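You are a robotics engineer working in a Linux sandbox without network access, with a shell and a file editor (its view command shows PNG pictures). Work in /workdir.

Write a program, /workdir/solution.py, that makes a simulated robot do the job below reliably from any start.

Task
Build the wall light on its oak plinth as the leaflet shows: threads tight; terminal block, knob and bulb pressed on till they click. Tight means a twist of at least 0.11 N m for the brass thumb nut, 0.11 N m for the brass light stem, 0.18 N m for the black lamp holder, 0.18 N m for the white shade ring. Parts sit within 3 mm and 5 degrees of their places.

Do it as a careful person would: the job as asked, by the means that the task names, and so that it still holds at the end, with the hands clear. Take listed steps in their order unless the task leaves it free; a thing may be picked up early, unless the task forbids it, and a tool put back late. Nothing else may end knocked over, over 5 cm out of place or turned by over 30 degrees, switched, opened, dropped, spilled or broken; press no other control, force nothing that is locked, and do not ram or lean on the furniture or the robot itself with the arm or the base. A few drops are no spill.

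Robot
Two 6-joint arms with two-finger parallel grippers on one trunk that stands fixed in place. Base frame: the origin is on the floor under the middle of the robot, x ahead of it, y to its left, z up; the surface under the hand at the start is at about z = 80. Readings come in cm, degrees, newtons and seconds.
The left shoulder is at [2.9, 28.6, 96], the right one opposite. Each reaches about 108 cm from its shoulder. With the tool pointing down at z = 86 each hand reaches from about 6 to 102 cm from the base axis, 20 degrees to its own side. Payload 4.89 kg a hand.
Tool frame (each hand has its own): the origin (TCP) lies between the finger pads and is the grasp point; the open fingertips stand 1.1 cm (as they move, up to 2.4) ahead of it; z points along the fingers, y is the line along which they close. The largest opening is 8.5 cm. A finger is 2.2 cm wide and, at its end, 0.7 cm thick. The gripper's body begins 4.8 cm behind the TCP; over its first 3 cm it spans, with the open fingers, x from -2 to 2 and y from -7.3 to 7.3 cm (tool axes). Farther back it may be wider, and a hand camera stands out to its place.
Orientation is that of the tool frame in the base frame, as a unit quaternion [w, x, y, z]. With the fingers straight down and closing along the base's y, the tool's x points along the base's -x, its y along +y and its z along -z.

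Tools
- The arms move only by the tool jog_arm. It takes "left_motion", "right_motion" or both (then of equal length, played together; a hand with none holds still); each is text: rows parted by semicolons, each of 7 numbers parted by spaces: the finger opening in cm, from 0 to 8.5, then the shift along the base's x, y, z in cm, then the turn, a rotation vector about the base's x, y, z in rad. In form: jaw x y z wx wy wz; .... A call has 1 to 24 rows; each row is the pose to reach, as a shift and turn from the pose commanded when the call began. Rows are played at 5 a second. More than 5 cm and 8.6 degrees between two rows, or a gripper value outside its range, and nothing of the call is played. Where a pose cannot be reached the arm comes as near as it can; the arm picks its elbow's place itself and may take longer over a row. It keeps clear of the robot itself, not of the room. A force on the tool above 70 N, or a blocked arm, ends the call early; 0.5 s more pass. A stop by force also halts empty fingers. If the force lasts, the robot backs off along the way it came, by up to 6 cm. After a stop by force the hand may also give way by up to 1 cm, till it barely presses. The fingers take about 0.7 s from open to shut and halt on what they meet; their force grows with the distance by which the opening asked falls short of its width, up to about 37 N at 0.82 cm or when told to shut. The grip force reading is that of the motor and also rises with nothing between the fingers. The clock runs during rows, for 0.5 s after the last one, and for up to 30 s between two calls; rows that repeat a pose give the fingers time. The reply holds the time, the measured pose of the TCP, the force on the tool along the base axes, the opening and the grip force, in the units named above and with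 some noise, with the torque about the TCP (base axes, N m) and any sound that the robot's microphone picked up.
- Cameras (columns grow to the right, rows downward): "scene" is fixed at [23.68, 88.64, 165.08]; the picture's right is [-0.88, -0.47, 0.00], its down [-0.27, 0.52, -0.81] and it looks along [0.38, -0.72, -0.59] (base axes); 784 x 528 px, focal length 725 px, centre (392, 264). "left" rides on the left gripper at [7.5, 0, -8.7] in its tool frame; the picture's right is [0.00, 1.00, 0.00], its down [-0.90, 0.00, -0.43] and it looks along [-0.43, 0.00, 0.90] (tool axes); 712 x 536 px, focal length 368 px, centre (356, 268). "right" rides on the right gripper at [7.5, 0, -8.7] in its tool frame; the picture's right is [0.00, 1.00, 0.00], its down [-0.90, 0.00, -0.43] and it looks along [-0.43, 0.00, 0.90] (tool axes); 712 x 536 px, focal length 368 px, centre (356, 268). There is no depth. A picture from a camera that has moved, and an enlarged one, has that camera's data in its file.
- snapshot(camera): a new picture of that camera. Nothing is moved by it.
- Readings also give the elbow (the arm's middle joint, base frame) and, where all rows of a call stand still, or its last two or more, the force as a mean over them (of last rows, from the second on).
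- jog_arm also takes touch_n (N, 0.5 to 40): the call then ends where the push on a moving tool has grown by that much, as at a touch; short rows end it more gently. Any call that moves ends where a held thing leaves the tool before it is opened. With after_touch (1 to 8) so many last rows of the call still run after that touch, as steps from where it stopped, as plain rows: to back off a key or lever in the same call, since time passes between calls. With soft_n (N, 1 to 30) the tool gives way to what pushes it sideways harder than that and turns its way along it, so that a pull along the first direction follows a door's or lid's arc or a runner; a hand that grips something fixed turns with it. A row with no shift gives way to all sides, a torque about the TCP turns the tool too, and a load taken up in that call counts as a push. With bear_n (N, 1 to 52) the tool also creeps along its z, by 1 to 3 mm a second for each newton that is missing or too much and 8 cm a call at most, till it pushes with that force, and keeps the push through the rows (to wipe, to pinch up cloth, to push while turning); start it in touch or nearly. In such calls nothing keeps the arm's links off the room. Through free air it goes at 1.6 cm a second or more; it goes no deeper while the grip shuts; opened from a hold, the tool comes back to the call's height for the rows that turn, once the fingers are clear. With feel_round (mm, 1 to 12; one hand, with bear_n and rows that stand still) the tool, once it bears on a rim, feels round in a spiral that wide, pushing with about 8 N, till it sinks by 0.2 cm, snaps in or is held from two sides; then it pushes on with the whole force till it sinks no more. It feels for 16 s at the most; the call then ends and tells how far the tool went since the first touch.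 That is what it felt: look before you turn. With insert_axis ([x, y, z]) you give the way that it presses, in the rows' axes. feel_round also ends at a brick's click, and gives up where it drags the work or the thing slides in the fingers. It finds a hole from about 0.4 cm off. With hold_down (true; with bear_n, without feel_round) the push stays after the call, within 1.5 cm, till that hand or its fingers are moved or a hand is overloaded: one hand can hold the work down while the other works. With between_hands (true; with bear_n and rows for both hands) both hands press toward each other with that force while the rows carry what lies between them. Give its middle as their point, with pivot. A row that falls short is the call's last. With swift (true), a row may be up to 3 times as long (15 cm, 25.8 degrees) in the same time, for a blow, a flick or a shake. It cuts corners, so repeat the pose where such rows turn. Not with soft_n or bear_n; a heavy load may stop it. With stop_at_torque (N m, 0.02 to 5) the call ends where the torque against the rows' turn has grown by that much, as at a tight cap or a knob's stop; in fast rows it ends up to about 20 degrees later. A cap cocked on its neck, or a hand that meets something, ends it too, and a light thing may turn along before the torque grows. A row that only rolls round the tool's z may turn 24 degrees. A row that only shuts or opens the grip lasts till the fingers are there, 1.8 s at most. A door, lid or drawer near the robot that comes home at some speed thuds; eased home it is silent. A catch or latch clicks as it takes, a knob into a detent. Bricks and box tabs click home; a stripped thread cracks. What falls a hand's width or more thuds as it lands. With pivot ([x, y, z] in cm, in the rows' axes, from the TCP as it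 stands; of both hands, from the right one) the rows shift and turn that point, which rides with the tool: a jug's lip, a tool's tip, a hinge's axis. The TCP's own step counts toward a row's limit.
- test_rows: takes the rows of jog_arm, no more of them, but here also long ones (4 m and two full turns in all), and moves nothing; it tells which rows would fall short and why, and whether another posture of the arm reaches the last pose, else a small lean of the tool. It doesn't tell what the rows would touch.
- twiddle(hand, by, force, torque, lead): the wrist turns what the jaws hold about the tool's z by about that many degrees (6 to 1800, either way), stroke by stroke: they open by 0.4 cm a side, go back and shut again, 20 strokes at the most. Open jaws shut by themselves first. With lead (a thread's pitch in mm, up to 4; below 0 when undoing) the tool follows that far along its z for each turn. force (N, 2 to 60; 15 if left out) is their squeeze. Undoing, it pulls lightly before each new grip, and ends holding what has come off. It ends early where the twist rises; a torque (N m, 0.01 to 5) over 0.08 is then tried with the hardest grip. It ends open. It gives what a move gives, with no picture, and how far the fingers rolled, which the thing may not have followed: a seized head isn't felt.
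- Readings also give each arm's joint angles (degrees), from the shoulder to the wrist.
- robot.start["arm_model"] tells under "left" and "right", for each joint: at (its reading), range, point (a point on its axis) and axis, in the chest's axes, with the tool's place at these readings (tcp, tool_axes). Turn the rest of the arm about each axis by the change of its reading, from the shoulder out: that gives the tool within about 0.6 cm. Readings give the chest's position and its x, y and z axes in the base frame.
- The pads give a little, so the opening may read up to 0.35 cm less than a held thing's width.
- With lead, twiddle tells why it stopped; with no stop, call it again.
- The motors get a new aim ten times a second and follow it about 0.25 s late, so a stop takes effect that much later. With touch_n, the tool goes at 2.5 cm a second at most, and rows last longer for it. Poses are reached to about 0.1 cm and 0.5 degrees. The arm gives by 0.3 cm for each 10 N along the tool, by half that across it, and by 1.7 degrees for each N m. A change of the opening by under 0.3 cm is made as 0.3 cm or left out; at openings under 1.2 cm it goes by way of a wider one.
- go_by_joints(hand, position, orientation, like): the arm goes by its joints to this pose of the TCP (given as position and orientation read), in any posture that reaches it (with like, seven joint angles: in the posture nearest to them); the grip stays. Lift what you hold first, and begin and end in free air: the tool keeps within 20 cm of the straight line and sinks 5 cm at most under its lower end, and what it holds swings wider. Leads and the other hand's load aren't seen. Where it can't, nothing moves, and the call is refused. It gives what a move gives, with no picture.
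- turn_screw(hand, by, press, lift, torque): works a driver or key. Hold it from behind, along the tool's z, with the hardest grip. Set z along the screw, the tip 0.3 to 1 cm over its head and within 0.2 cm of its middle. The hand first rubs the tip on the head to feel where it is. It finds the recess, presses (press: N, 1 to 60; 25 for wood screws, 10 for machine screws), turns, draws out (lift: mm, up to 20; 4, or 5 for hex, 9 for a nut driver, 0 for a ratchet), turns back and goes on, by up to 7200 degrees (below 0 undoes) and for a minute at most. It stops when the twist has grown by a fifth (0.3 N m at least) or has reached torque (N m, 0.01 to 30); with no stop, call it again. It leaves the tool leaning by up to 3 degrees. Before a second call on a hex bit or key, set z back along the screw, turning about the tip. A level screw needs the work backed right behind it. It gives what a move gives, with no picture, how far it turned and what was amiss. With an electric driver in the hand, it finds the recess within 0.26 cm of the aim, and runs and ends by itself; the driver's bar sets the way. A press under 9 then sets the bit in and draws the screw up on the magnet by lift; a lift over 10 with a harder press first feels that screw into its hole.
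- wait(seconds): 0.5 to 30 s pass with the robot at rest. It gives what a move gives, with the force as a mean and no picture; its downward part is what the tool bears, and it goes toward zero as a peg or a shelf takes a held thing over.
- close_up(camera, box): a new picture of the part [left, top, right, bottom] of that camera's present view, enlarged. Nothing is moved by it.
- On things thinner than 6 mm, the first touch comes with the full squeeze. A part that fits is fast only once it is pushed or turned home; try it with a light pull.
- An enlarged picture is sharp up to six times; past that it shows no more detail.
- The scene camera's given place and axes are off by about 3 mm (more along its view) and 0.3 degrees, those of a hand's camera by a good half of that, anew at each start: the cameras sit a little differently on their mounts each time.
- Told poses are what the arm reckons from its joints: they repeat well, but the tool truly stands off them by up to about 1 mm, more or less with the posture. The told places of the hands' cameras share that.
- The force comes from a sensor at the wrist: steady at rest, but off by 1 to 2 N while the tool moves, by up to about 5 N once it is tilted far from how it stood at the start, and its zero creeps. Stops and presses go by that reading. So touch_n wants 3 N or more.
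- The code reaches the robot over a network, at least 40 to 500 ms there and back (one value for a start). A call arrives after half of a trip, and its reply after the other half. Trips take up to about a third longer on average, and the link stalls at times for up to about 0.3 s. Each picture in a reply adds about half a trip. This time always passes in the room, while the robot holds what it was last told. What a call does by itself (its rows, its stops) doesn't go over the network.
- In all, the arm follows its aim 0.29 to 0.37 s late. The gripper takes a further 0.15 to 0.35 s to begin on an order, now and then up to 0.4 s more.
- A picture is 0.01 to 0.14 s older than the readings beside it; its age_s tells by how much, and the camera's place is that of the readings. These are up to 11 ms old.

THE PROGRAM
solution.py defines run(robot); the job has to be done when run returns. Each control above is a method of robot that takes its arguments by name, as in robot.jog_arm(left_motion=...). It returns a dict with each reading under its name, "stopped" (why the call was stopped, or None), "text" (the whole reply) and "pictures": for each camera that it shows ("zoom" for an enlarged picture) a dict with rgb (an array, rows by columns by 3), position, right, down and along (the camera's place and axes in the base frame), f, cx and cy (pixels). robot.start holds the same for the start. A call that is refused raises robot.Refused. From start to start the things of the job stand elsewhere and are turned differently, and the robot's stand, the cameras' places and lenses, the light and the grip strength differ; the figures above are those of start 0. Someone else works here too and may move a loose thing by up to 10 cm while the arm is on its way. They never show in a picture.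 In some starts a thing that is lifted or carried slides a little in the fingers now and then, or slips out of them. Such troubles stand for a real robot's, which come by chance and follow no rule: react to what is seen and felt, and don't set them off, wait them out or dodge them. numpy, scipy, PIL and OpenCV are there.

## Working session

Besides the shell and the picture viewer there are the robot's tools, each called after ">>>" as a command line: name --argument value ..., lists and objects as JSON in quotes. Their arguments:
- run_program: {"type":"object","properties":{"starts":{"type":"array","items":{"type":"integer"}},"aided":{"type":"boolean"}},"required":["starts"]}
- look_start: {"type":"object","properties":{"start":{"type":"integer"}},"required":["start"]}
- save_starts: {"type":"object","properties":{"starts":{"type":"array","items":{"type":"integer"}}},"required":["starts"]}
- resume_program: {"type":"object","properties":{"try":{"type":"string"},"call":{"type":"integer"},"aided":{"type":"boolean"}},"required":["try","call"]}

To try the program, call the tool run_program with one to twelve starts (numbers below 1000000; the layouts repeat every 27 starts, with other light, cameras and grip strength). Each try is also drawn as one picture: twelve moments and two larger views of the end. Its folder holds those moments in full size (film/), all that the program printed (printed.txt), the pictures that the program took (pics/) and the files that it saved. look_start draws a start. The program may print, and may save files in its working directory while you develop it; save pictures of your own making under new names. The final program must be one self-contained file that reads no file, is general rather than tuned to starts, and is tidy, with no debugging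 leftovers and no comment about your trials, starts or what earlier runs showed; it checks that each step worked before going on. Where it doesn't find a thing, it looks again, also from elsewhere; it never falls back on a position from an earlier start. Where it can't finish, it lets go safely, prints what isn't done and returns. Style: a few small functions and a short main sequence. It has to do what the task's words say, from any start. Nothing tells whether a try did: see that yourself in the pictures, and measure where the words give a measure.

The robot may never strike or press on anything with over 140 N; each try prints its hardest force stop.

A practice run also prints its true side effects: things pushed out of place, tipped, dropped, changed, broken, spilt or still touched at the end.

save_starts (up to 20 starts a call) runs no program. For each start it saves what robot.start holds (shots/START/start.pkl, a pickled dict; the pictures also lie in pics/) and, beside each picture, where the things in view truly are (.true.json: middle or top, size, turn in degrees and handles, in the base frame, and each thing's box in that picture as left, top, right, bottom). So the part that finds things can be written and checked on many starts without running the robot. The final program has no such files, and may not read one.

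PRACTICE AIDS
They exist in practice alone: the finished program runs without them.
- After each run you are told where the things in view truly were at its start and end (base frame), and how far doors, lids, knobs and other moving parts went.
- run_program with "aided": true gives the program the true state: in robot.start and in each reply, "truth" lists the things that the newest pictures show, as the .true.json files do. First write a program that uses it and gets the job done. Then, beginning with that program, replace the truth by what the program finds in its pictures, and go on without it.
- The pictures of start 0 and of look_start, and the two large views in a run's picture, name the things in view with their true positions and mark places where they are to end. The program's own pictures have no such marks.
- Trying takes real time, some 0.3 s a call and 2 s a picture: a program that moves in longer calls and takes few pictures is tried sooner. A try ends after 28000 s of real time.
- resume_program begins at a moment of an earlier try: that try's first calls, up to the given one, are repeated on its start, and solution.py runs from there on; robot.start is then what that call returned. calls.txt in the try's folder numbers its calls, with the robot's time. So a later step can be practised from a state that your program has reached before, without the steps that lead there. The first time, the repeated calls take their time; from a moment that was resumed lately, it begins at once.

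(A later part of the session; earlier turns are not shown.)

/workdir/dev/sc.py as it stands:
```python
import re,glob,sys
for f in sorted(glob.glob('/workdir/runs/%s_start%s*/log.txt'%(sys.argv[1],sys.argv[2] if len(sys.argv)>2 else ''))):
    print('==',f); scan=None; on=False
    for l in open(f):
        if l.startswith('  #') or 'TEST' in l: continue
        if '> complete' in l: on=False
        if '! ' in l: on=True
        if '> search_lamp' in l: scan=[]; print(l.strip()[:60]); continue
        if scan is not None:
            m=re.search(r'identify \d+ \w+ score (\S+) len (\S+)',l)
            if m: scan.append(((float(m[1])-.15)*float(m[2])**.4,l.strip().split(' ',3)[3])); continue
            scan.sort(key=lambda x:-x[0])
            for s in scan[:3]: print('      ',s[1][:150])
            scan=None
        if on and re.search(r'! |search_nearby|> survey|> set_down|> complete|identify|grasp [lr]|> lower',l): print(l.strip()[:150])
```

>>> run_program --starts '[275,277,278,280,282,283,285,286,288,289,291,292]'

```text
start 275: the program ran to its end; ended at 1011 s after 577 calls; force stops 0; side effects: none; picture: runs/029_start275/film.png
truly, at the start (base frame, cm): brass cover rose middle [86.5, 23.5, 83.4], turned -90.0 degrees; brass gallery cup middle [67.4, 13.0, 81.5], turned 123.0 degrees; green enamel shade middle [88.6, -18.0, 82.4], turned -4.0 degrees; lever terminal block middle [86.3, 32.2, 81.6], turned -53.0 degrees; brass thumb nut middle [73.2, 29.4, 81.7], turned 98.0 degrees; brass thumb nut middle [68.1, 29.0, 81.7], turned -114.0 degrees; black dimmer knob middle [60.8, 0.0, 80.8], turned 173.0 degrees; brass light stem middle [78.7, 38.6, 81.1], turned 5.0 degrees; black lamp holder middle [68.2, -8.5, 83.1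], turned -26.0 degrees; white shade ring middle [70.7, -26.4, 81.4], turned -155.0 degrees; opal globe bulb middle [58.3, -17.7, 81.9], turned -179.0 degrees; oak moulding middle [72.0, -39.0, 84.0], turned -90.0 degrees; oak light plinth middle [81.0, 5.0, 83.9], turned -90.0 degrees; green block battery middle [79.0, -33.0, 80.8], turned -90.0 degrees
truly, at the end (base frame, cm): brass cover rose middle [81.1, 7.3, 85.6], turned -90.0 degrees; brass gallery cup middle [81.1, 7.3, 93.3], turned 123.0 degrees; green enamel shade middle [81.1, 7.3, 96.8], turned 64.0 degrees; lever terminal block middle [81.0, 7.4, 84.0], turned -90.0 degrees; brass thumb nut middle [81.1, 11.0, 86.5], turned 19.0 degrees; brass thumb nut middle [81.0, 3.8, 86.5], turned 107.0 degrees; black dimmer knob middle [81.0, -1.3, 84.3], turned -157.0 degrees; brass light stem middle [81.1, 7.3, 90.5], turned -135.0 degrees; black lamp holder middle [81.1, 7.3, 95.0], turned -39.0 degrees; white shade ring middle [81.1, 7.3, 96.1], turned -129.0 degrees; opal globe bulb middle [81.1, 7.3, 99.3], turned -150.0 degrees
truly, parts that move: drill driver chuck turns from 0 (shut) to 360 (open) degrees: -0 at the start, -0 to -0 on the way, -0 at the end; drill driver trigger slides from 0 (shut) to 8 (open) mm: -0 at the start, -0 to -0 on the way, -0 at the end; drill driver direction switch slides from 0 (shut) to 8 (open) mm: 0 at the start, 0 to 0 on the way, 0 at the end; arbor press ram slides from 0 (shut) to 40 (open) mm: -0 at the start, -0 to -0 on the way, -0 at the end; smoke detector test button slides from 0 (shut) to 4 (open) mm: -0 at the start, -0 to -0 on the way, -0 at the end; glue gun switch turns from -8 (shut) to 8 (open) degrees: -8 at the start, -8 to -8 on the way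, -8 at the end; arbor press lever turns from 0 (shut) to 100 (open) degrees: -0 at the start, -0 to -0 on the way, -0 at the end; fluted dowel slides from 0 (shut) to 25 (open) mm: 0 at the start, 0 to 0 on the way, 0 at the end
The wall light is built.

start 277: the program ran to its end; ended at 1057 s after 663 calls; force stops 0; side effects: none; picture: runs/029_start277/film.png
truly, at the start (base frame, cm): brass cover rose middle [83.0, 6.9, 83.4], turned -100.0 degrees; brass gallery cup middle [71.5, 5.0, 81.5], turned -90.0 degrees; green enamel shade middle [80.5, -31.5, 82.4], turned -90.0 degrees; lever terminal block middle [65.1, -0.9, 81.6], turned 138.0 degrees; brass thumb nut middle [60.7, 13.1, 80.8], turned -112.0 degrees; brass thumb nut middle [65.3, 15.1, 81.7], turned -37.0 degrees; black dimmer knob middle [57.3, -16.2, 80.8], turned 117.0 degrees; brass light stem middle [68.0, 9.9, 81.8], turned 136.0 degrees; black lamp holder middle [63.3, -7.8, 83.1], turned 141.0 degrees; white shade ring middle [58.2, -35.5, 80.6], turned 149.0 degrees; opal globe bulb middle [66.5, -30.2, 84.1], turned -90.0 degrees; oak moulding middle [67.0, -54.0, 84.0], turned -90.0 degrees; green block battery middle [74.0, -48.0, 80.8], turned -90.0 degrees; smoke detector test button middle [79.8, -53.0, 83.4], slid to -0.0 (shut 0.0, open 0.4); glue gun switch middle [75.0, -72.0, 94.9], turned to -8.0 degrees (shut -8.0, open 8.0); grey block battery middle [84.0, -53.0, 83.9], turned -90.0 degrees
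truly, at the end (base frame, cm): brass cover rose middle [76.1, -7.6, 85.6], turned -90.0 degrees; brass gallery cup middle [76.1, -7.6, 93.3], turned -106.0 degrees; green enamel shade middle [76.1, -7.5, 96.8], turned -81.0 degrees; lever terminal block middle [76.0, -7.5, 84.0], turned 90.0 degrees; brass thumb nut middle [76.0, -11.1, 86.5], turned 161.0 degrees; brass thumb nut middle [76.0, -3.9, 86.5], turned -92.0 degrees; black dimmer knob middle [76.0, -16.2, 84.3], turned 175.0 degrees; brass light stem middle [76.1, -7.6, 90.5], turned -106.0 degrees; black lamp holder middle [76.1, -7.6, 95.0], turned 116.0 degrees; white shade ring middle [76.1, -7.6, 96.1], turned 161.0 degrees; opal globe bulb middle [76.1, -7.6, 99.3], turned -75.0 degrees; oak moulding middle [67.0, -54.0, 84.0], turned -90.0 degrees
truly, parts that move: smoke detector test button slides from 0 (shut) to 4 (open) mm: -0 at the start, -0 to -0 on the way, -0 at the end; glue gun switch turns from -8 (shut) to 8 (open) degrees: -8 at the start, -8 to -8 on the way, -8 at the end; drill driver chuck turns from 0 (shut) to 360 (open) degrees: -0 at the start, -0 to -0 on the way, -0 at the end; drill driver direction switch slides from 0 (shut) to 8 (open) mm: 0 at the start, 0 to 0 on the way, 0 at the end; drill driver battery release button slides from 0 (shut) to 4 (open) mm: -0 at the start, -0 to -0 on the way, -0 at the end; laser level switch turns from -8 (shut) to 8 (open) degrees: -8 at the start, -8 to -8 on the way, -8 at the end; drill driver trigger slides from 0 (shut) to 8 (open) mm: -0 at the start, -0 to -0 on the way, -0 at the end; arbor press lever turns from 0 (shut) to 100 (open) degrees: -0 at the start, -0 to -0 on the way, -0 at the end
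The wall light is built.

start 278: the program ran to its end; ended at 1450 s after 690 calls; force stops 0; side effects: none; picture: runs/029_start278/film.png
truly, at the start (base frame, cm): brass cover rose middle [91.8, 9.8, 83.4], turned 127.0 degrees; brass gallery cup middle [79.6, 22.6, 81.2], turned -179.0 degrees; green enamel shade middle [90.5, -31.5, 82.4], turned -90.0 degrees; lever terminal block middle [73.2, -2.5, 81.6], turned 172.0 degrees; brass thumb nut middle [84.2, 20.7, 81.7], turned -159.0 degrees; brass thumb nut middle [66.2, 15.4, 80.8], turned 148.0 degrees; black dimmer knob middle [68.1, -20.7, 80.8], turned 102.0 degrees; brass light stem middle [79.1, 2.5, 81.8], turned -173.0 degrees; black lamp holder middle [76.5, -24.0, 83.1], turned -90.0 degrees; white shade ring middle [71.6, -40.6, 81.2], turned -108.0 degrees; opal globe bulb middle [69.5, -32.2, 82.1], turned 26.0 degrees; oak moulding middle [77.0, -54.0, 84.0], turned -90.0 degrees; drill driver chuck middle [93.7, 31.0, 100.7], turned to -0.0 degrees (shut 0.0, open 360.0)
truly, at the end (base frame, cm): brass cover rose middle [86.1, -7.6, 85.6], turned 89.0 degrees; brass gallery cup middle [86.1, -7.6, 93.3], turned 134.0 degrees; green enamel shade middle [86.0, -7.6, 96.8], turned -49.0 degrees; lever terminal block middle [86.0, -7.5, 84.0], turned 90.0 degrees; brass thumb nut middle [86.0, -3.9, 86.5], turned 178.0 degrees; brass thumb nut middle [86.0, -11.1, 86.5], turned 152.0 degrees; brass light stem middle [86.1, -7.6, 90.5], turned -120.0 degrees; black lamp holder middle [86.1, -7.6, 95.0], turned -95.0 degrees; white shade ring middle [86.1, -7.6, 96.1], turned -104.0 degrees; opal globe bulb middle [86.1, -7.6, 99.3], turned 135.0 degrees
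truly, parts that move: drill driver chuck turns from 0 (shut) to 360 (open) degrees: -0 at the start, -0 to -0 on the way, -0 at the end; drill driver battery release button slides from 0 (shut) to 4 (open) mm: -0 at the start, -0 to -0 on the way, -0 at the end; drill driver trigger slides from 0 (shut) to 8 (open) mm: -0 at the start, -0 to -0 on the way, -0 at the end; drill driver direction switch slides from 0 (shut) to 8 (open) mm: 0 at the start, 0 to 0 on the way, 0 at the end; arbor press ram slides from 0 (shut) to 40 (open) mm: -0 at the start, -0 to -0 on the way, -0 at the end; arbor press lever turns from 0 (shut) to 100 (open) degrees: -0 at the start, -0 to -0 on the way, -0 at the end; smoke detector test button slides from 0 (shut) to 4 (open) mm: -0 at the start, -0 to -0 on the way, -0 at the end; glue gun switch turns from -8 (shut) to 8 (open) degrees: -8 at the start, -8 to -8 on the way, -8 at the end
holder: it does not come tight
The wall light is built.

start 280: the program ran to its end; ended at 1070 s after 563 calls; force stops 0; side effects: none; picture: runs/029_start280/film.png
truly, at the start (base frame, cm): brass cover rose middle [88.1, 18.6, 83.4], turned -107.0 degrees; brass gallery cup middle [66.6, 23.2, 81.4], turned -109.0 degrees; green enamel shade middle [86.2, -22.4, 82.4], turned -18.0 degrees; lever terminal block middle [70.9, 9.7, 81.6], turned -76.0 degrees; brass thumb nut middle [90.3, 33.7, 80.8], turned 149.0 degrees; brass thumb nut middle [66.4, 32.0, 80.8], turned 65.0 degrees; black dimmer knob middle [70.2, -12.8, 81.7], turned -8.0 degrees; brass light stem middle [76.4, 19.7, 81.8], turned 98.0 degrees; black lamp holder middle [68.5, 3.2, 83.1], turned -158.0 degrees; white shade ring middle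 [55.4, -31.1, 80.6], turned 153.0 degrees; opal globe bulb middle [63.8, -21.0, 81.9], turned -17.0 degrees; oak moulding middle [72.0, -44.0, 84.0], turned -90.0 degrees; green block battery middle [79.0, -38.0, 80.8], turned -90.0 degrees; oak light plinth middle [81.0, 0.0, 83.9], turned -90.0 degrees; drill driver chuck middle [88.7, 41.0, 100.7], turned to -0.0 degrees (shut 0.0, open 360.0); wall light kit board middle [81.0, 0.0, 81.0], turned -90.0 degrees
truly, at the end (base frame, cm): brass cover rose middle [81.1, 2.3, 85.6], turned -90.0 degrees; brass gallery cup middle [81.1, 2.2, 93.3], turned -123.0 degrees; green enamel shade middle [81.1, 2.3, 96.8], turned 10.0 degrees; lever terminal block middle [81.0, 2.4, 84.0], turned -90.0 degrees; brass thumb nut middle [81.0, 6.0, 86.5], turned 18.0 degrees; brass thumb nut middle [81.0, -1.2, 86.5], turned 27.0 degrees; black dimmer knob middle [81.0, -6.3, 84.3], turned 21.0 degrees; brass light stem middle [81.1, 2.3, 90.5], turned -76.0 degrees; black lamp holder middle [81.1, 2.3, 95.0], turned 165.0 degrees; white shade ring middle [81.1, 2.3, 96.1], turned 158.0 degrees; opal globe bulb middle [81.1, 2.3, 99.3], turned -105.0 degrees
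truly, parts that move: drill driver chuck turns from 0 (shut) to 360 (open) degrees: -0 at the start, -0 to -0 on the way, -0 at the end; drill driver direction switch slides from 0 (shut) to 8 (open) mm: 0 at the start, 0 to 0 on the way, 0 at the end; laser level switch turns from -8 (shut) to 8 (open) degrees: -8 at the start, -8 to -8 on the way, -8 at the end; drill driver trigger slides from 0 (shut) to 8 (open) mm: -0 at the start, -0 to -0 on the way, -0 at the end; drill driver battery release button slides from 0 (shut) to 4 (open) mm: -0 at the start, -0 to -0 on the way, -0 at the end; arbor press lever turns from 0 (shut) to 100 (open) degrees: -0 at the start, -0 to -0 on the way, -0 at the end; glue gun switch turns from -8 (shut) to 8 (open) degrees: -8 at the start, -8 to -8 on the way, -8 at the end; arbor press ram slides from 0 (shut) to 40 (open) mm: -0 at the start, -0 to -0 on the way, -0 at the end
The wall light is built.

start 282: the program ran to its end; ended at 1164 s after 607 calls; force stops 0; side effects: none; picture: runs/029_start282/film.png
truly, at the start (base frame, cm): brass cover rose middle [87.7, 6.9, 83.4], turned -179.0 degrees; brass gallery cup middle [73.8, 6.5, 81.5], turned -5.0 degrees; green enamel shade middle [85.5, -31.5, 82.4], turned -90.0 degrees; lever terminal block middle [65.2, 8.8, 80.9], turned -95.0 degrees; brass thumb nut middle [85.7, 16.6, 81.7], turned 99.0 degrees; brass thumb nut middle [69.0, 23.4, 80.8], turned 153.0 degrees; black dimmer knob middle [69.2, -5.8, 81.7], turned 67.0 degrees; brass light stem middle [74.5, 11.0, 81.8], turned 37.0 degrees; black lamp holder middle [67.8, -14.2, 83.1], turned -72.0 degrees; white shade ring middle [71.4, -41.9, 81.2], turned 91.0 degrees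; opal globe bulb middle [61.1, -33.8, 81.9], turned 126.0 degrees; oak moulding middle [72.0, -54.0, 84.0], turned -90.0 degrees; green block battery middle [79.0, -48.0, 80.8], turned -90.0 degrees; smoke detector test button middle [84.8, -53.0, 83.4], slid to -0.0 (shut 0.0, open 0.4); glue gun switch middle [80.0, -72.0, 94.9], turned to -8.0 degrees (shut -8.0, open 8.0); grey block battery middle [89.0, -53.0, 83.9], turned -90.0 degrees
truly, at the end (base frame, cm): brass cover rose middle [81.0, -7.7, 85.6], turned 90.0 degrees; brass gallery cup middle [81.0, -7.7, 93.3], turned -22.0 degrees; green enamel shade middle [81.1, -7.6, 96.8], turned -90.0 degrees; lever terminal block middle [80.9, -7.6, 84.0], turned -90.0 degrees; brass thumb nut middle [80.9, -4.0, 86.5], turned 51.0 degrees; brass thumb nut middle [80.9, -11.2, 86.5], turned 112.0 degrees; black dimmer knob middle [80.9, -16.3, 84.3], turned 8.0 degrees; brass light stem middle [81.0, -7.7, 90.5], turned 59.0 degrees; black lamp holder middle [81.0, -7.7, 95.0], turned -109.0 degrees; white shade ring middle [81.0, -7.7, 96.1], turned 91.0 degrees; opal globe bulb middle [81.0, -7.7, 99.3], turned 180.0 degrees
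truly, parts that move: smoke detector test button slides from 0 (shut) to 4 (open) mm: -0 at the start, -0 to -0 on the way, -0 at the end; glue gun switch turns from -8 (shut) to 8 (open) degrees: -8 at the start, -8 to -8 on the way, -8 at the end; drill driver chuck turns from 0 (shut) to 360 (open) degrees: -0 at the start, -0 to -0 on the way, -0 at the end; drill driver direction switch slides from 0 (shut) to 8 (open) mm: 0 at the start, 0 to 0 on the way, 0 at the end; drill driver battery release button slides from 0 (shut) to 4 (open) mm: -0 at the start, -0 to -0 on the way, -0 at the end; laser level switch turns from -8 (shut) to 8 (open) degrees: -8 at the start, -8 to -8 on the way, -8 at the end; drill driver trigger slides from 0 (shut) to 8 (open) mm: -0 at the start, -0 to -0 on the way, -0 at the end; arbor press lever turns from 0 (shut) to 100 (open) degrees: -0 at the start, -0 to -0 on the way, -0 at the end
nut1: it slipped out of the fingers
The wall light is built.

start 283: the program ran to its end; ended at 964 s after 598 calls; force stops 0; side effects: none; picture: runs/029_start283/film.png
truly, at the start (base frame, cm): brass cover rose middle [87.7, 23.7, 83.4], turned -114.0 degrees; brass gallery cup middle [73.1, 19.5, 81.5], turned -70.0 degrees; green enamel shade middle [85.5, -16.5, 82.4], turned -90.0 degrees; lever terminal block middle [66.5, 23.6, 81.4], turned 0.0 degrees; brass thumb nut middle [69.2, 11.3, 81.7], turned -44.0 degrees; brass thumb nut middle [69.3, 35.7, 81.7], turned -145.0 degrees; black dimmer knob middle [68.6, -7.2, 81.7], turned 56.0 degrees; brass light stem middle [80.6, 33.4, 81.8], turned -135.0 degrees; black lamp holder middle [56.8, -3.1, 82.2], turned -128.0 degrees; white shade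 ring middle [59.3, -19.7, 80.6], turned 145.0 degrees; opal globe bulb middle [71.5, -15.2, 84.1], turned -90.0 degrees; oak moulding middle [72.0, -39.0, 84.0], turned -90.0 degrees; drill driver chuck middle [88.7, 46.0, 100.7], turned to -0.0 degrees (shut 0.0, open 360.0); green block battery middle [79.0, -33.0, 80.8], turned -90.0 degrees; smoke detector test button middle [84.8, -38.0, 83.4], slid to -0.0 (shut 0.0, open 0.4); oak light plinth middle [81.0, 5.0, 83.9], turned -90.0 degrees
truly, at the end (base frame, cm): brass cover rose middle [81.2, 7.2, 85.6], turned -90.0 degrees; brass gallery cup middle [81.1, 7.2, 93.3], turned -89.0 degrees; green enamel shade middle [81.2, 7.2, 96.8], turned -28.0 degrees; lever terminal block middle [81.1, 7.3, 84.0], turned -90.0 degrees; brass thumb nut middle [81.1, 10.9, 86.5], turned -127.0 degrees; brass thumb nut middle [81.1, 3.7, 86.5], turned 135.0 degrees; black dimmer knob middle [81.1, -1.4, 84.3], turned 56.0 degrees; brass light stem middle [81.2, 7.2, 90.5], turned 45.0 degrees; black lamp holder middle [81.2, 7.2, 95.0], turned -148.0 degrees; white shade ring middle [81.2, 7.2, 96.1], turned 136.0 degrees; opal globe bulb middle [81.2, 7.2, 99.3], turned -75.0 degrees
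truly, parts that move: drill driver chuck turns from 0 (shut) to 360 (open) degrees: -0 at the start, -0 to -0 on the way, -0 at the end; smoke detector test button slides from 0 (shut) to 4 (open) mm: -0 at the start, -0 to -0 on the way, -0 at the end; drill driver trigger slides from 0 (shut) to 8 (open) mm: -0 at the start, -0 to -0 on the way, -0 at the end; drill driver direction switch slides from 0 (shut) to 8 (open) mm: 0 at the start, 0 to 0 on the way, 0 at the end; arbor press lever turns from 0 (shut) to 100 (open) degrees: -0 at the start, -0 to -0 on the way, -0 at the end; arbor press ram slides from 0 (shut) to 40 (open) mm: -0 at the start, -0 to -0 on the way, -0 at the end; glue gun switch turns from -8 (shut) to 8 (open) degrees: -8 at the start, -8 to -8 on the way, -8 at the end; fluted dowel slides from 0 (shut) to 25 (open) mm: 0 at the start, 0 to 0 on the way, 0 at the end
The wall light is built.

start 285: the program ran to its end; ended at 980 s after 589 calls; force stops 0; side effects: none; picture: runs/029_start285/film.png
truly, at the start (base frame, cm): brass cover rose middle [88.9, 32.0, 83.4], turned 82.0 degrees; brass gallery cup middle [67.3, 29.3, 81.5], turned -71.0 degrees; green enamel shade middle [87.6, -13.2, 82.4], turned 78.0 degrees; lever terminal block middle [68.8, 17.2, 81.6], turned 22.0 degrees; brass thumb nut middle [82.8, 43.3, 80.8], turned -2.0 degrees; brass thumb nut middle [65.2, 36.7, 80.8], turned -94.0 degrees; black dimmer knob middle [56.4, 5.6, 80.8], turned 77.0 degrees; brass light stem middle [68.2, 22.6, 81.8], turned -64.0 degrees; black lamp holder middle [67.5, -1.8, 83.1], turned 51.0 degrees; white shade ring middle [71.6, -19.8, 81.5], turned -44.0 degrees; opal globe bulb middle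 [57.5, -11.4, 81.9], turned -135.0 degrees; oak moulding middle [72.0, -34.0, 84.0], turned -90.0 degrees; green block battery middle [79.0, -28.0, 80.8], turned -90.0 degrees; drill driver chuck middle [88.7, 51.0, 100.7], turned to -0.0 degrees (shut 0.0, open 360.0)
truly, at the end (base frame, cm): brass cover rose middle [81.2, 12.3, 85.6], turned 89.0 degrees; brass gallery cup middle [81.1, 12.3, 93.3], turned -93.0 degrees; green enamel shade middle [81.2, 12.3, 96.8], turned 133.0 degrees; lever terminal block middle [81.1, 12.5, 84.0], turned 89.0 degrees; brass thumb nut middle [81.1, 16.1, 86.5], turned -41.0 degrees; brass thumb nut middle [81.0, 8.9, 86.5], turned -160.0 degrees; black dimmer knob middle [81.0, 3.8, 84.3], turned 13.0 degrees; brass light stem middle [81.2, 12.3, 90.5], turned 90.0 degrees; black lamp holder middle [81.2, 12.3, 95.0], turned 27.0 degrees; white shade ring middle [81.2, 12.3, 96.1], turned -40.0 degrees; opal globe bulb middle [81.2, 12.3, 99.3], turned -135.0 degrees
truly, parts that move: drill driver chuck turns from 0 (shut) to 360 (open) degrees: -0 at the start, -0 to -0 on the way, -0 at the end; drill driver trigger slides from 0 (shut) to 8 (open) mm: -0 at the start, -0 to -0 on the way, -0 at the end; drill driver direction switch slides from 0 (shut) to 8 (open) mm: 0 at the start, 0 to 0 on the way, 0 at the end; drill driver battery release button slides from 0 (shut) to 4 (open) mm: -0 at the start, -0 to -0 on the way, -0 at the end; glue gun switch turns from -8 (shut) to 8 (open) degrees: -8 at the start, -8 to -8 on the way, -8 at the end; arbor press lever turns from 0 (shut) to 100 (open) degrees: -0 at the start, -0 to -0 on the way, -0 at the end; glue gun trigger slides from 0 (shut) to 12 (open)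 mm: -0 at the start, -0 to -0 on the way, -0 at the end; arbor press ram slides from 0 (shut) to 40 (open) mm: -0 at the start, -0 to -0 on the way, -0 at the end
shade: it sits askew in the fingers
shade: it slipped out of the fingers
The wall light is built.

start 286: the program ran to its end; ended at 977 s after 561 calls; force stops 0; side effects: none; picture: runs/029_start286/film.png
truly, at the start (base frame, cm): brass cover rose middle [81.5, 18.5, 83.4], turned -90.0 degrees; brass gallery cup middle [62.6, 17.6, 81.5], turned -150.0 degrees; green enamel shade middle [80.5, -21.5, 82.4], turned -90.0 degrees; lever terminal block middle [78.2, 33.4, 80.7], turned 35.0 degrees; brass thumb nut middle [66.2, 9.8, 81.7], turned 96.0 degrees; brass thumb nut middle [63.9, 34.2, 80.8], turned 157.0 degrees; black dimmer knob middle [63.0, -5.5, 81.7], turned 8.0 degrees; brass light stem middle [67.9, 28.2, 81.8], turned 138.0 degrees; black lamp holder middle [54.1, -11.3, 82.2], turned -133.0 degrees; white shade ring middle [64.3, -34.1, 80.6], turned 103.0 degrees; opal globe bulb middle [66.5, -20.2, 84.1], turned -90.0 degrees; oak moulding middle [67.0, -44.0, 84.0], turned -90.0 degrees; green block battery middle [74.0, -38.0, 80.8], turned -90.0 degrees; smoke detector test button middle [79.8, -43.0, 83.4], slid to -0.0 (shut 0.0, open 0.4); arbor press ram middle [97.5, -33.0, 99.0], slid to -0.0 (shut 0.0, open 4.0); grey block battery middle [84.0, -43.0, 83.9], turned -90.0 degrees
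truly, at the end (base frame, cm): brass cover rose middle [76.2, 2.3, 85.6], turned -90.0 degrees; brass gallery cup middle [76.2, 2.3, 93.3], turned -172.0 degrees; green enamel shade middle [76.3, 2.3, 96.8], turned -75.0 degrees; lever terminal block middle [76.1, 2.4, 84.0], turned 90.0 degrees; brass thumb nut middle [76.1, 6.0, 86.5], turned 43.0 degrees; brass thumb nut middle [76.1, -1.2, 86.5], turned 93.0 degrees; black dimmer knob middle [76.1, -6.3, 84.3], turned 0.0 degrees; brass light stem middle [76.2, 2.3, 90.5], turned -105.0 degrees; black lamp holder middle [76.2, 2.3, 95.0], turned -170.0 degrees; white shade ring middle [76.2, 2.3, 96.1], turned 108.0 degrees; opal globe bulb middle [76.2, 2.3, 99.3], turned -76.0 degrees; glue gun switch middle [75.0, -62.0, 94.9], turned to -8.0 degrees (shut -8.0, open 8.0); oak moulding middle [67.0, -44.0, 84.0], turned -90.0 degrees
truly, parts that move: smoke detector test button slides from 0 (shut) to 4 (open) mm: -0 at the start, -0 to -0 on the way, -0 at the end; arbor press ram slides from 0 (shut) to 40 (open) mm: -0 at the start, -0 to -0 on the way, -0 at the end; drill driver chuck turns from 0 (shut) to 360 (open) degrees: -0 at the start, -0 to -0 on the way, -0 at the end; drill driver trigger slides from 0 (shut) to 8 (open) mm: -0 at the start, -0 to -0 on the way, -0 at the end; drill driver direction switch slides from 0 (shut) to 8 (open) mm: 0 at the start, 0 to 0 on the way, 0 at the end; arbor press lever turns from 0 (shut) to 100 (open) degrees: -0 at the start, -0 to -0 on the way, -0 at the end; glue gun switch turns from -8 (shut) to 8 (open) degrees: -8 at the start, -8 to -8 on the way, -8 at the end; fluted dowel slides from 0 (shut) to 25 (open) mm: 0 at the start, 0 to 0 on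 the way, 0 at the end
The wall light is built.

start 288: the program ran to its end; ended at 1492 s after 728 calls; force stops 0; side effects: none; picture: runs/029_start288/film.png
truly, at the start (base frame, cm): brass cover rose middle [83.5, 17.9, 83.4], turned 177.0 degrees; brass gallery cup middle [83.8, 30.6, 81.5], turned -125.0 degrees; green enamel shade middle [89.1, -23.3, 82.4], turned -69.0 degrees; lever terminal block middle [74.5, 11.8, 81.6], turned -121.0 degrees; brass thumb nut middle [78.5, 34.0, 80.8], turned -95.0 degrees; brass thumb nut middle [61.7, 24.9, 80.8], turned 47.0 degrees; black dimmer knob middle [76.2, -12.9, 81.7], turned 143.0 degrees; brass light stem middle [92.2, 30.3, 81.8], turned -125.0 degrees; black lamp holder middle [73.3, 3.3, 83.1], turned 12.0 degrees; white shade ring middle [76.5, -26.5, 81.5], turned -90.0 degrees; opal globe bulb middle [62.4, -20.7, 81.9], turned -73.0 degrees; oak moulding middle [77.0, -44.0, 84.0], turned -90.0 degrees
truly, at the end (base frame, cm): brass cover rose middle [86.3, 2.3, 85.6], turned 90.0 degrees; brass gallery cup middle [86.2, 2.3, 93.3], turned -141.0 degrees; green enamel shade middle [86.3, 2.3, 96.8], turned 3.0 degrees; lever terminal block middle [86.2, 2.4, 84.0], turned -90.0 degrees; brass thumb nut middle [86.2, 6.0, 86.5], turned 177.0 degrees; brass thumb nut middle [86.1, -1.2, 86.5], turned -43.0 degrees; black dimmer knob middle [86.1, -6.3, 84.3], turned -158.0 degrees; brass light stem middle [86.3, 2.3, 90.5], turned 76.0 degrees; black lamp holder middle [86.3, 2.3, 95.0], turned -9.0 degrees; white shade ring middle [86.3, 2.3, 96.1], turned -73.0 degrees; opal globe bulb middle [86.3, 2.3, 99.3], turned -105.0 degrees
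truly, parts that move: drill driver chuck turns from 0 (shut) to 360 (open) degrees: -0 at the start, -0 to -0 on the way, 0 at the end; drill driver trigger slides from 0 (shut) to 8 (open) mm: -0 at the start, -0 to -0 on the way, -0 at the end; drill driver direction switch slides from 0 (shut) to 8 (open) mm: 0 at the start, 0 to 0 on the way, 0 at the end; glue gun switch turns from -8 (shut) to 8 (open) degrees: -8 at the start, -8 to -8 on the way, -8 at the end; arbor press lever turns from 0 (shut) to 100 (open) degrees: -0 at the start, -0 to -0 on the way, -0 at the end; arbor press ram slides from 0 (shut) to 40 (open) mm: -0 at the start, -0 to -0 on the way, -0 at the end; glue gun trigger slides from 0 (shut) to 12 (open) mm: -0 at the start, -0 to -0 on the way, -0 at the end; smoke detector test button slides from 0 (shut) to 4 (open) mm: -0 at the start, -0 to -0 on the way, -0 at the end
stem: it slipped out of the fingers
The wall light is built.

start 289: the program ran to its end; ended at 1452 s after 713 calls; force stops 0; side effects: none; picture: runs/029_start289/film.png
truly, at the start (base frame, cm): brass cover rose middle [84.6, 14.3, 83.4], turned 9.0 degrees; brass gallery cup middle [79.1, 27.3, 81.2], turned 28.0 degrees; green enamel shade middle [90.5, -26.5, 82.4], turned -90.0 degrees; lever terminal block middle [69.6, 10.9, 80.9], turned 96.0 degrees; brass thumb nut middle [76.0, 15.0, 81.7], turned -90.0 degrees; brass thumb nut middle [62.4, 23.4, 80.8], turned -1.0 degrees; black dimmer knob middle [71.4, -10.6, 81.5], turned 13.0 degrees; brass light stem middle [87.9, 23.3, 81.8], turned -179.0 degrees; black lamp holder middle [74.0, -3.9, 83.1], turned -33.0 degrees; white shade ring middle [63.2, -32.4, 80.6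], turned -47.0 degrees; opal globe bulb middle [68.7, -22.5, 81.9], turned 77.0 degrees; oak moulding middle [77.0, -49.0, 84.0], turned -90.0 degrees; green block battery middle [84.0, -43.0, 80.8], turned -90.0 degrees; smoke detector test button middle [89.8, -48.0, 83.4], slid to -0.0 (shut 0.0, open 0.4); drill driver chuck middle [93.7, 36.0, 100.7], turned to -0.0 degrees (shut 0.0, open 360.0); grey block battery middle [94.0, -48.0, 83.9], turned -90.0 degrees
truly, at the end (base frame, cm): brass cover rose middle [86.2, -2.7, 85.6], turned -90.0 degrees; brass gallery cup middle [86.2, -2.7, 93.3], turned -50.0 degrees; green enamel shade middle [86.2, -2.8, 96.8], turned -34.0 degrees; lever terminal block middle [86.1, -2.6, 84.0], turned 90.0 degrees; brass thumb nut middle [86.1, 1.0, 86.5], turned -171.0 degrees; brass thumb nut middle [86.1, -6.2, 86.5], turned 10.0 degrees; black dimmer knob middle [86.0, -11.3, 84.3], turned 70.0 degrees; brass light stem middle [86.2, -2.7, 90.5], turned 75.0 degrees; black lamp holder middle [86.2, -2.7, 95.0], turned -58.0 degrees; white shade ring middle [86.2, -2.7, 96.1], turned -45.0 degrees; opal globe bulb middle [86.2, -2.7, 99.3], turned -166.0 degrees
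truly, parts that move: smoke detector test button slides from 0 (shut) to 4 (open) mm: -0 at the start, -0 to -0 on the way, -0 at the end; drill driver chuck turns from 0 (shut) to 360 (open) degrees: -0 at the start, -0 to -0 on the way, -0 at the end; drill driver trigger slides from 0 (shut) to 8 (open) mm: -0 at the start, -0 to -0 on the way, -0 at the end; drill driver direction switch slides from 0 (shut) to 8 (open) mm: 0 at the start, 0 to 0 on the way, 0 at the end; arbor press lever turns from 0 (shut) to 100 (open) degrees: -0 at the start, -0 to -0 on the way, -0 at the end; arbor press ram slides from 0 (shut) to 40 (open) mm: -0 at the start, -0 to -0 on the way, -0 at the end; glue gun switch turns from -8 (shut) to 8 (open) degrees: -8 at the start, -8 to -8 on the way, -8 at the end; glue gun trigger slides from 0 (shut) to 12 (open) mm: -0 at the start, -0 to -0 on the way, -0 at the end
rose: the fingers did not find it
The wall light is built.

start 291: the program ran to its end; ended at 1004 s after 552 calls; force stops 0; side effects: none; picture: runs/029_start291/film.png
truly, at the start (base frame, cm): brass cover rose middle [81.5, 23.5, 83.4], turned -90.0 degrees; brass gallery cup middle [68.5, 22.9, 81.5], turned -19.0 degrees; green enamel shade middle [82.8, -17.1, 82.4], turned -104.0 degrees; lever terminal block middle [66.5, 12.7, 81.6], turned 134.0 degrees; brass thumb nut middle [62.8, 27.4, 81.7], turned 43.0 degrees; brass thumb nut middle [61.6, 38.4, 80.8], turned -51.0 degrees; black dimmer knob middle [62.4, 3.7, 81.7], turned 36.0 degrees; brass light stem middle [80.1, 42.1, 80.9], turned -146.0 degrees; black lamp holder middle [64.8, -6.8, 83.1], turned -31.0 degrees; white shade ring middle [69.5, -25.8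, 81.5], turned 42.0 degrees; opal globe bulb middle [56.6, -13.9, 81.9], turned 17.0 degrees; drill driver chuck middle [83.7, 46.0, 100.7], turned to -0.0 degrees (shut 0.0, open 360.0); drill driver trigger middle [93.2, 46.0, 95.9], slid to -0.0 (shut 0.0, open 0.8); drill driver direction switch middle [96.2, 45.6, 97.4], slid to 0.0 (shut 0.0, open 0.8); drill driver middle [94.5, 46.0, 94.4], turned 90.0 degrees; oak moulding middle [67.0, -39.0, 84.0], turned -90.0 degrees
truly, at the end (base frame, cm): brass cover rose middle [76.3, 7.4, 85.6], turned -90.0 degrees; brass gallery cup middle [76.3, 7.5, 93.3], turned -37.0 degrees; green enamel shade middle [76.2, 7.5, 96.8], turned -77.0 degrees; lever terminal block middle [76.2, 7.5, 84.0], turned 90.0 degrees; brass thumb nut middle [76.1, 3.9, 86.5], turned -41.0 degrees; brass thumb nut middle [76.2, 11.1, 86.5], turned -103.0 degrees; black dimmer knob middle [76.1, -1.2, 84.3], turned -23.0 degrees; brass light stem middle [76.3, 7.4, 90.5], turned -60.0 degrees; black lamp holder middle [76.3, 7.4, 95.0], turned -74.0 degrees; white shade ring middle [76.3, 7.4, 96.1], turned 36.0 degrees; opal globe bulb middle [76.3, 7.4, 99.3], turned 60.0 degrees; glue gun switch middle [75.0, -57.0, 94.9], turned to -8.0 degrees (shut -8.0, open 8.0); oak moulding middle [67.0, -39.0, 84.0], turned -90.0 degrees; glue gun trigger middle [74.1, -55.5, 88.5], slid to -0.0 (shut 0.0, open 1.2)
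truly, parts that move: drill driver chuck turns from 0 (shut) to 360 (open) degrees: -0 at the start, -0 to -0 on the way, -0 at the end; drill driver trigger slides from 0 (shut) to 8 (open) mm: -0 at the start, -0 to -0 on the way, -0 at the end; drill driver direction switch slides from 0 (shut) to 8 (open) mm: 0 at the start, 0 to 0 on the way, 0 at the end; glue gun switch turns from -8 (shut) to 8 (open) degrees: -8 at the start, -8 to -8 on the way, -8 at the end; drill driver battery release button slides from 0 (shut) to 4 (open) mm: -0 at the start, -0 to -0 on the way, -0 at the end; arbor press lever turns from 0 (shut) to 100 (open) degrees: -0 at the start, -0 to -0 on the way, -0 at the end; arbor press ram slides from 0 (shut) to 40 (open) mm: -0 at the start, -0 to -0 on the way, -0 at the end; smoke detector test button slides from 0 (shut) to 4 (open) mm: -0 at the start, -0 to -0 on the way, -0 at the end
The wall light is built.

start 292: the program ran to its end; ended at 1275 s after 577 calls; force stops 0; side effects: none; picture: runs/029_start292/film.png
truly, at the start (base frame, cm): brass cover rose middle [91.6, 27.2, 83.4], turned -14.0 degrees; brass gallery cup middle [82.5, 38.1, 81.1], turned -101.0 degrees; green enamel shade middle [90.5, -16.5, 82.4], turned -90.0 degrees; lever terminal block middle [81.2, 26.2, 81.6], turned 142.0 degrees; brass thumb nut middle [74.4, 14.3, 81.7], turned -25.0 degrees; brass thumb nut middle [69.7, 32.6, 80.8], turned 54.0 degrees; black dimmer knob middle [62.5, -7.0, 80.8], turned 39.0 degrees; brass light stem middle [81.0, 18.1, 81.8], turned -142.0 degrees; black lamp holder middle [68.1, 4.8, 81.9], turned 96.0 degrees; white shade ring middle [71.2, -21.3, 81.2], turned 165.0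 degrees; opal globe bulb middle [76.5, -15.2, 84.1], turned -90.0 degrees; oak moulding middle [77.0, -39.0, 84.0], turned -90.0 degrees
truly, at the end (base frame, cm): brass cover rose middle [86.1, 7.5, 85.6], turned -91.0 degrees; brass gallery cup middle [86.0, 7.5, 93.3], turned -114.0 degrees; green enamel shade middle [86.0, 7.4, 96.8], turned -108.0 degrees; lever terminal block middle [86.0, 7.6, 84.0], turned 90.0 degrees; brass thumb nut middle [86.0, 11.2, 86.5], turned -77.0 degrees; brass thumb nut middle [86.0, 4.0, 86.5], turned -30.0 degrees; black dimmer knob middle [85.9, -1.1, 84.3], turned 67.0 degrees; brass light stem middle [86.1, 7.5, 90.5], turned 103.0 degrees; black lamp holder middle [86.1, 7.5, 95.0], turned 83.0 degrees; white shade ring middle [86.1, 7.5, 96.1], turned -178.0 degrees; opal globe bulb middle [86.1, 7.5, 99.3], turned -76.0 degrees
truly, parts that move: drill driver chuck turns from 0 (shut) to 360 (open) degrees: -0 at the start, -0 to -0 on the way, -0 at the end; drill driver direction switch slides from 0 (shut) to 8 (open) mm: 0 at the start, 0 to 0 on the way, 0 at the end; drill driver battery release button slides from 0 (shut) to 4 (open) mm: -0 at the start, -0 to -0 on the way, -0 at the end; glue gun switch turns from -8 (shut) to 8 (open) degrees: -8 at the start, -8 to -8 on the way, -8 at the end; glue gun trigger slides from 0 (shut) to 12 (open) mm: -0 at the start, -0 to -0 on the way, -0 at the end; arbor press lever turns from 0 (shut) to 100 (open) degrees: -0 at the start, -0 to -0 on the way, -0 at the end; arbor press ram slides from 0 (shut) to 40 (open) mm: -0 at the start, -0 to -0 on the way, -0 at the end; smoke detector test button slides from 0 (shut) to 4 (open) mm: -0 at the start, -0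 to -0 on the way, -0 at the end
cup: the arm was stopped on its way
The wall light is built.
```

```bash
cd /workdir; ls; ls dev; ls runs | tail -15; wc -l dev/p*.py solution.py
```

```text
dev
lay.py
pics
runs
shots
solution.py
start0
__pycache__
base.py
build.py
dbg.py
ed.py
ex.py
fix1.pkl
ld.py
lg.py
meas.py
mont.py
mount1.pkl
old
p1_geometry.py
p2_shapes.py
p3_vision.py
p4_hand.py
p5_find.py
p6_bench.py
p7_handle.py
p8_fit.py
plinths.json
rec.py
sc.py
sv.py
t1.py
t_bias.py
t_bias2.py
t_blk.py
t_bulb.py
t_cal.py
t_cand.py
t_cloud.py
t_clut.py
t_col.py
t_dist.py
t_drop0.py
t_drop1.py
t_drop2.py
t_drop3.py
t_drop4.py
t_drop5.py
t_ex.py
t_fing.py
t_fing2.py
t_fing3.py
t_fix.py
t_geo.py
t_geo2.py
t_geo3.py
t_geo4.py
t_id.py
t_id2.py
t_lamp.py
t_model.py
t_near.py
t_ortho.py
t_plan.py
t_plan2.py
t_rose.py
t_scan.py
t_scene.py
t_scene2.py
t_settle.py
t_sight.py
t_sv.py
tail.py
tune.py
tune2.py
tw.py
x_drop.py
x_drop2.py
x_drop3.py
x_fold.py
x_look.py
028_start258
028_start259
028_start290
029_start275
029_start277
029_start278
029_start280
029_start282
029_start283
029_start285
029_start286
029_start288
029_start289
029_start291
029_start292
    71 dev/p1_geometry.py
   188 dev/p2_shapes.py
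   187 dev/p3_vision.py
   192 dev/p4_hand.py
    80 dev/p5_find.py
   269 dev/p6_bench.py
   187 dev/p7_handle.py
   204 dev/p8_fit.py
  1519 solution.py
  2897 total
```

```bash
cd /workdir; python3 dev/sc.py 029 2>&1 | cut -c1-250 | head -100
```

```text
== /workdir/runs/029_start275/log.txt
#308 t534 r1499 ! examine it is not where it was seen
#308 t534 r1499 > search_nearby stem
#315 t545 r1520 identify 34 stem score 0.43 len 44.4 p[79.47 47.48 80.73] tilt 89.3 dir -123 yaw -122.1 mid [77.65 44.69 80.77]
#321 t551 r1534 identify 35 stem score 0.65 len 44.3 p[79.5  47.52 80.74] tilt 91.8 dir -123 yaw 48.3 mid [77.68 44.73 80.63]
#321 t551 r1535 grasp left incline 80 width 1.8 shallow False open 3.4000000000000004 direct False
#326 t563 r1554 > set_down left
#339 t582 r1598 identify 38 stem score 0.68 len 40.0 p[52.09 15.63 79.95] tilt 0.2 dir -46 yaw 0.0 mid [52.1  15.63 83.29]
#339 t582 r1598 grasp left incline 0 width 1.8 shallow False open 3.4000000000000004 direct True
#350 t599 r1635 > lower left
== /workdir/runs/029_start277/log.txt
== /workdir/runs/029_start278/log.txt
#501 t990 r2538 ! screw it does not come tight
#509 t1005 r2567 identify 64 holder score 0.65 len 95.6 p[86.   -7.68 93.22] tilt 0.3 dir 44 yaw -0.0 mid [86.01 -7.67 95.47]
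#509 t1005 r2567 grasp right incline -10 width 2.8 shallow False open 4.4 direct False
== /workdir/runs/029_start280/log.txt
== /workdir/runs/029_start282/log.txt
#104 t164 r353 ! examine it is not where it was seen
#104 t164 r353 > search_nearby rose
#110 t173 r369 identify 13 rose score 0.48 len 189.5 p[88.14  9.7  80.86] tilt 0.0 dir 0 yaw -1.6 mid [88.14  9.7  83.36]
#116 t179 r382 identify 14 rose score 0.55 len 195.6 p[88.11  9.73 80.88] tilt 0.3 dir 83 yaw -179.7 mid [88.12  9.74 83.38]
#116 t179 r382 > best_grasp rose
#116 t179 r382 grasp left incline 0 width 2.4 shallow False open 4.0 direct False
#121 t190 r401 > set_down left
#136 t216 r460 identify 18 rose score 0.59 len 195.3 p[57.99  8.29 79.96] tilt 0.2 dir 94 yaw -0.6 mid [57.99  8.29 82.46]
#136 t216 r460 > best_grasp rose
#136 t216 r461 grasp right incline 0 width 2.4 shallow False open 4.0 direct True
#147 t235 r503 > lower right
#166 t272 r582 ! pick it slipped out of the fingers
#168 t276 r588 > search_nearby nut1
#174 t282 r602 identify 26 nut score 0.61 len 22.7 p[85.88 16.89 80.27] tilt 4.2 dir -177 yaw -0.0 mid [85.82 16.89 81.12]
#180 t289 r618 identify 27 nut score 0.84 len 22.8 p[85.63 16.88 80.84] tilt 0.1 dir 89 yaw 0.0 mid [85.63 16.88 81.69]
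#180 t289 r618 grasp left incline 0 width 1.6 shallow False open 3.2 direct True
#191 t308 r666 > lower left
== /workdir/runs/029_start283/log.txt
== /workdir/runs/029_start285/log.txt
#459 t776 r2196 ! aim_at_place it sits askew in the fingers
#459 t776 r2196 > set_down right
#474 t798 r2246 identify 63 shade score 0.64 len 290.7 p[57.99  6.34 79.95] tilt 0.0 dir 113 yaw 0.0 mid [57.99  6.34 81.45]
#474 t798 r2246 grasp left incline 0 width 0.45 shallow False open 2.0500000000000003 direct True
#481 t808 r2268 ! aim_at_place it slipped out of the fingers
#483 t811 r2273 > search_nearby shade
#489 t815 r2282 identify 65 shade score 0.39 len 287.1 p[62.09 15.36 80.31] tilt 0.0 dir 0 yaw 0.0 mid [62.09 15.36 81.81]
#495 t820 r2292 identify 66 shade score 0.67 len 288.0 p[62.22 15.29 80.11] tilt 2.5 dir 164 yaw 0.0 mid [62.16 15.31 81.61]
#495 t820 r2293 grasp left incline 0 width 0.45 shallow False open 2.0500000000000003 direct True
#506 t834 r2324 > lower left
== /workdir/runs/029_start286/log.txt
#280 t482 r1418 ! examine it is not where it was seen
#280 t482 r1418 > search_nearby knob
#286 t489 r1433 identify 28 knob score 0.74 len 42.2 p[64.89 -7.77 80.71] tilt 1.3 dir -51 yaw 0.0 mid [64.9  -7.79 81.56]
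#292 t494 r1445 identify 29 knob score 0.78 len 41.4 p[64.91 -7.85 80.87] tilt 0.0 dir -45 yaw -0.0 mid [64.91 -7.85 81.72]
#292 t494 r1445 grasp right incline 0 width 2.8 shallow False open 4.4 direct True
#303 t509 r1478 > lower right
== /workdir/runs/029_start288/log.txt
#321 t652 r1764 ! pick it slipped out of the fingers
#323 t656 r1769 > search_nearby stem
#329 t664 r1784 identify 34 stem score 0.51 len 47.9 p[96.39 40.88 80.78] tilt 87.9 dir -43 yaw -42.6 mid [98.83 38.6  80.9 ]
#336 t676 r1805 identify 35 stem score 0.63 len 42.9 p[96.37 40.83 80.85] tilt 89.7 dir -41 yaw -43.3 mid [98.88 38.63 80.86]
#336 t676 r1805 grasp left incline 90 width 6.67 shallow True open 8.27 direct False
#341 t686 r1821 > set_down left
#355 t707 r1872 identify 38 stem score 0.59 len 42.9 p[66.37 11.64 80.82] tilt 90.3 dir 135 yaw -45.2 mid [64.02 14.01 80.8 ]
#355 t707 r1873 grasp left incline 80 width 1.8 shallow False open 3.4000000000000004 direct False
#360 t718 r1891 > set_down left
#374 t740 r1938 identify 41 stem score 0.60 len 40.0 p[57.17  7.21 79.94] tilt 0.1 dir -132 yaw -0.0 mid [57.17  7.2  83.28]
#374 t740 r1938 grasp left incline -10 width 1.8 shallow False open 3.4000000000000004 direct True
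#385 t757 r1977 > lower left
== /workdir/runs/029_start289/log.txt
#130 t195 r454 ! pick the fingers did not find it
#130 t195 r454 > search_nearby rose
#138 t206 r480 identify 18 rose score 0.55 len 201.7 p[60.4  13.35 79.77] tilt 0.0 dir 0 yaw 1.6 mid [60.4  13.35 82.27]
#146 t219 r505 identify 19 rose score 0.60 len 195.5 p[60.42 13.29 79.94] tilt 0.1 dir 4 yaw 3.7 mid [60.43 13.29 82.44]
#146 t219 r506 > best_grasp rose
#146 t219 r506 grasp right incline 0 width 2.4 shallow False open 4.0 direct True
#157 t236 r545 > lower right
== /workdir/runs/029_start291/log.txt
== /workdir/runs/029_start292/log.txt
#345 t755 r1796 ! set_down the arm was stopped on its way
#345 t755 r1796 > set_down left
#347 t758 r1800 ! set_down it slipped out of the fingers
#349 t762 r1805 > search_nearby cup
#355 t769 r1817 identify 43 cup score 0.36 len 91.2 p[63.4  16.19 80.34] tilt 12.9 dir -164 yaw -179.7 mid [63.26 16.15 80.98]
#361 t777 r1831 identify 44 cup score 0.72 len 89.4 p[63.71 16.24 79.94] tilt 0.1 dir -111 yaw 59.9 mid [63.7  16.24 80.59]
#361 t777 r1832 grasp left incline 0 width 4.4 shallow False open 6.0 direct True
#372 t797 r1874 > lower left
```

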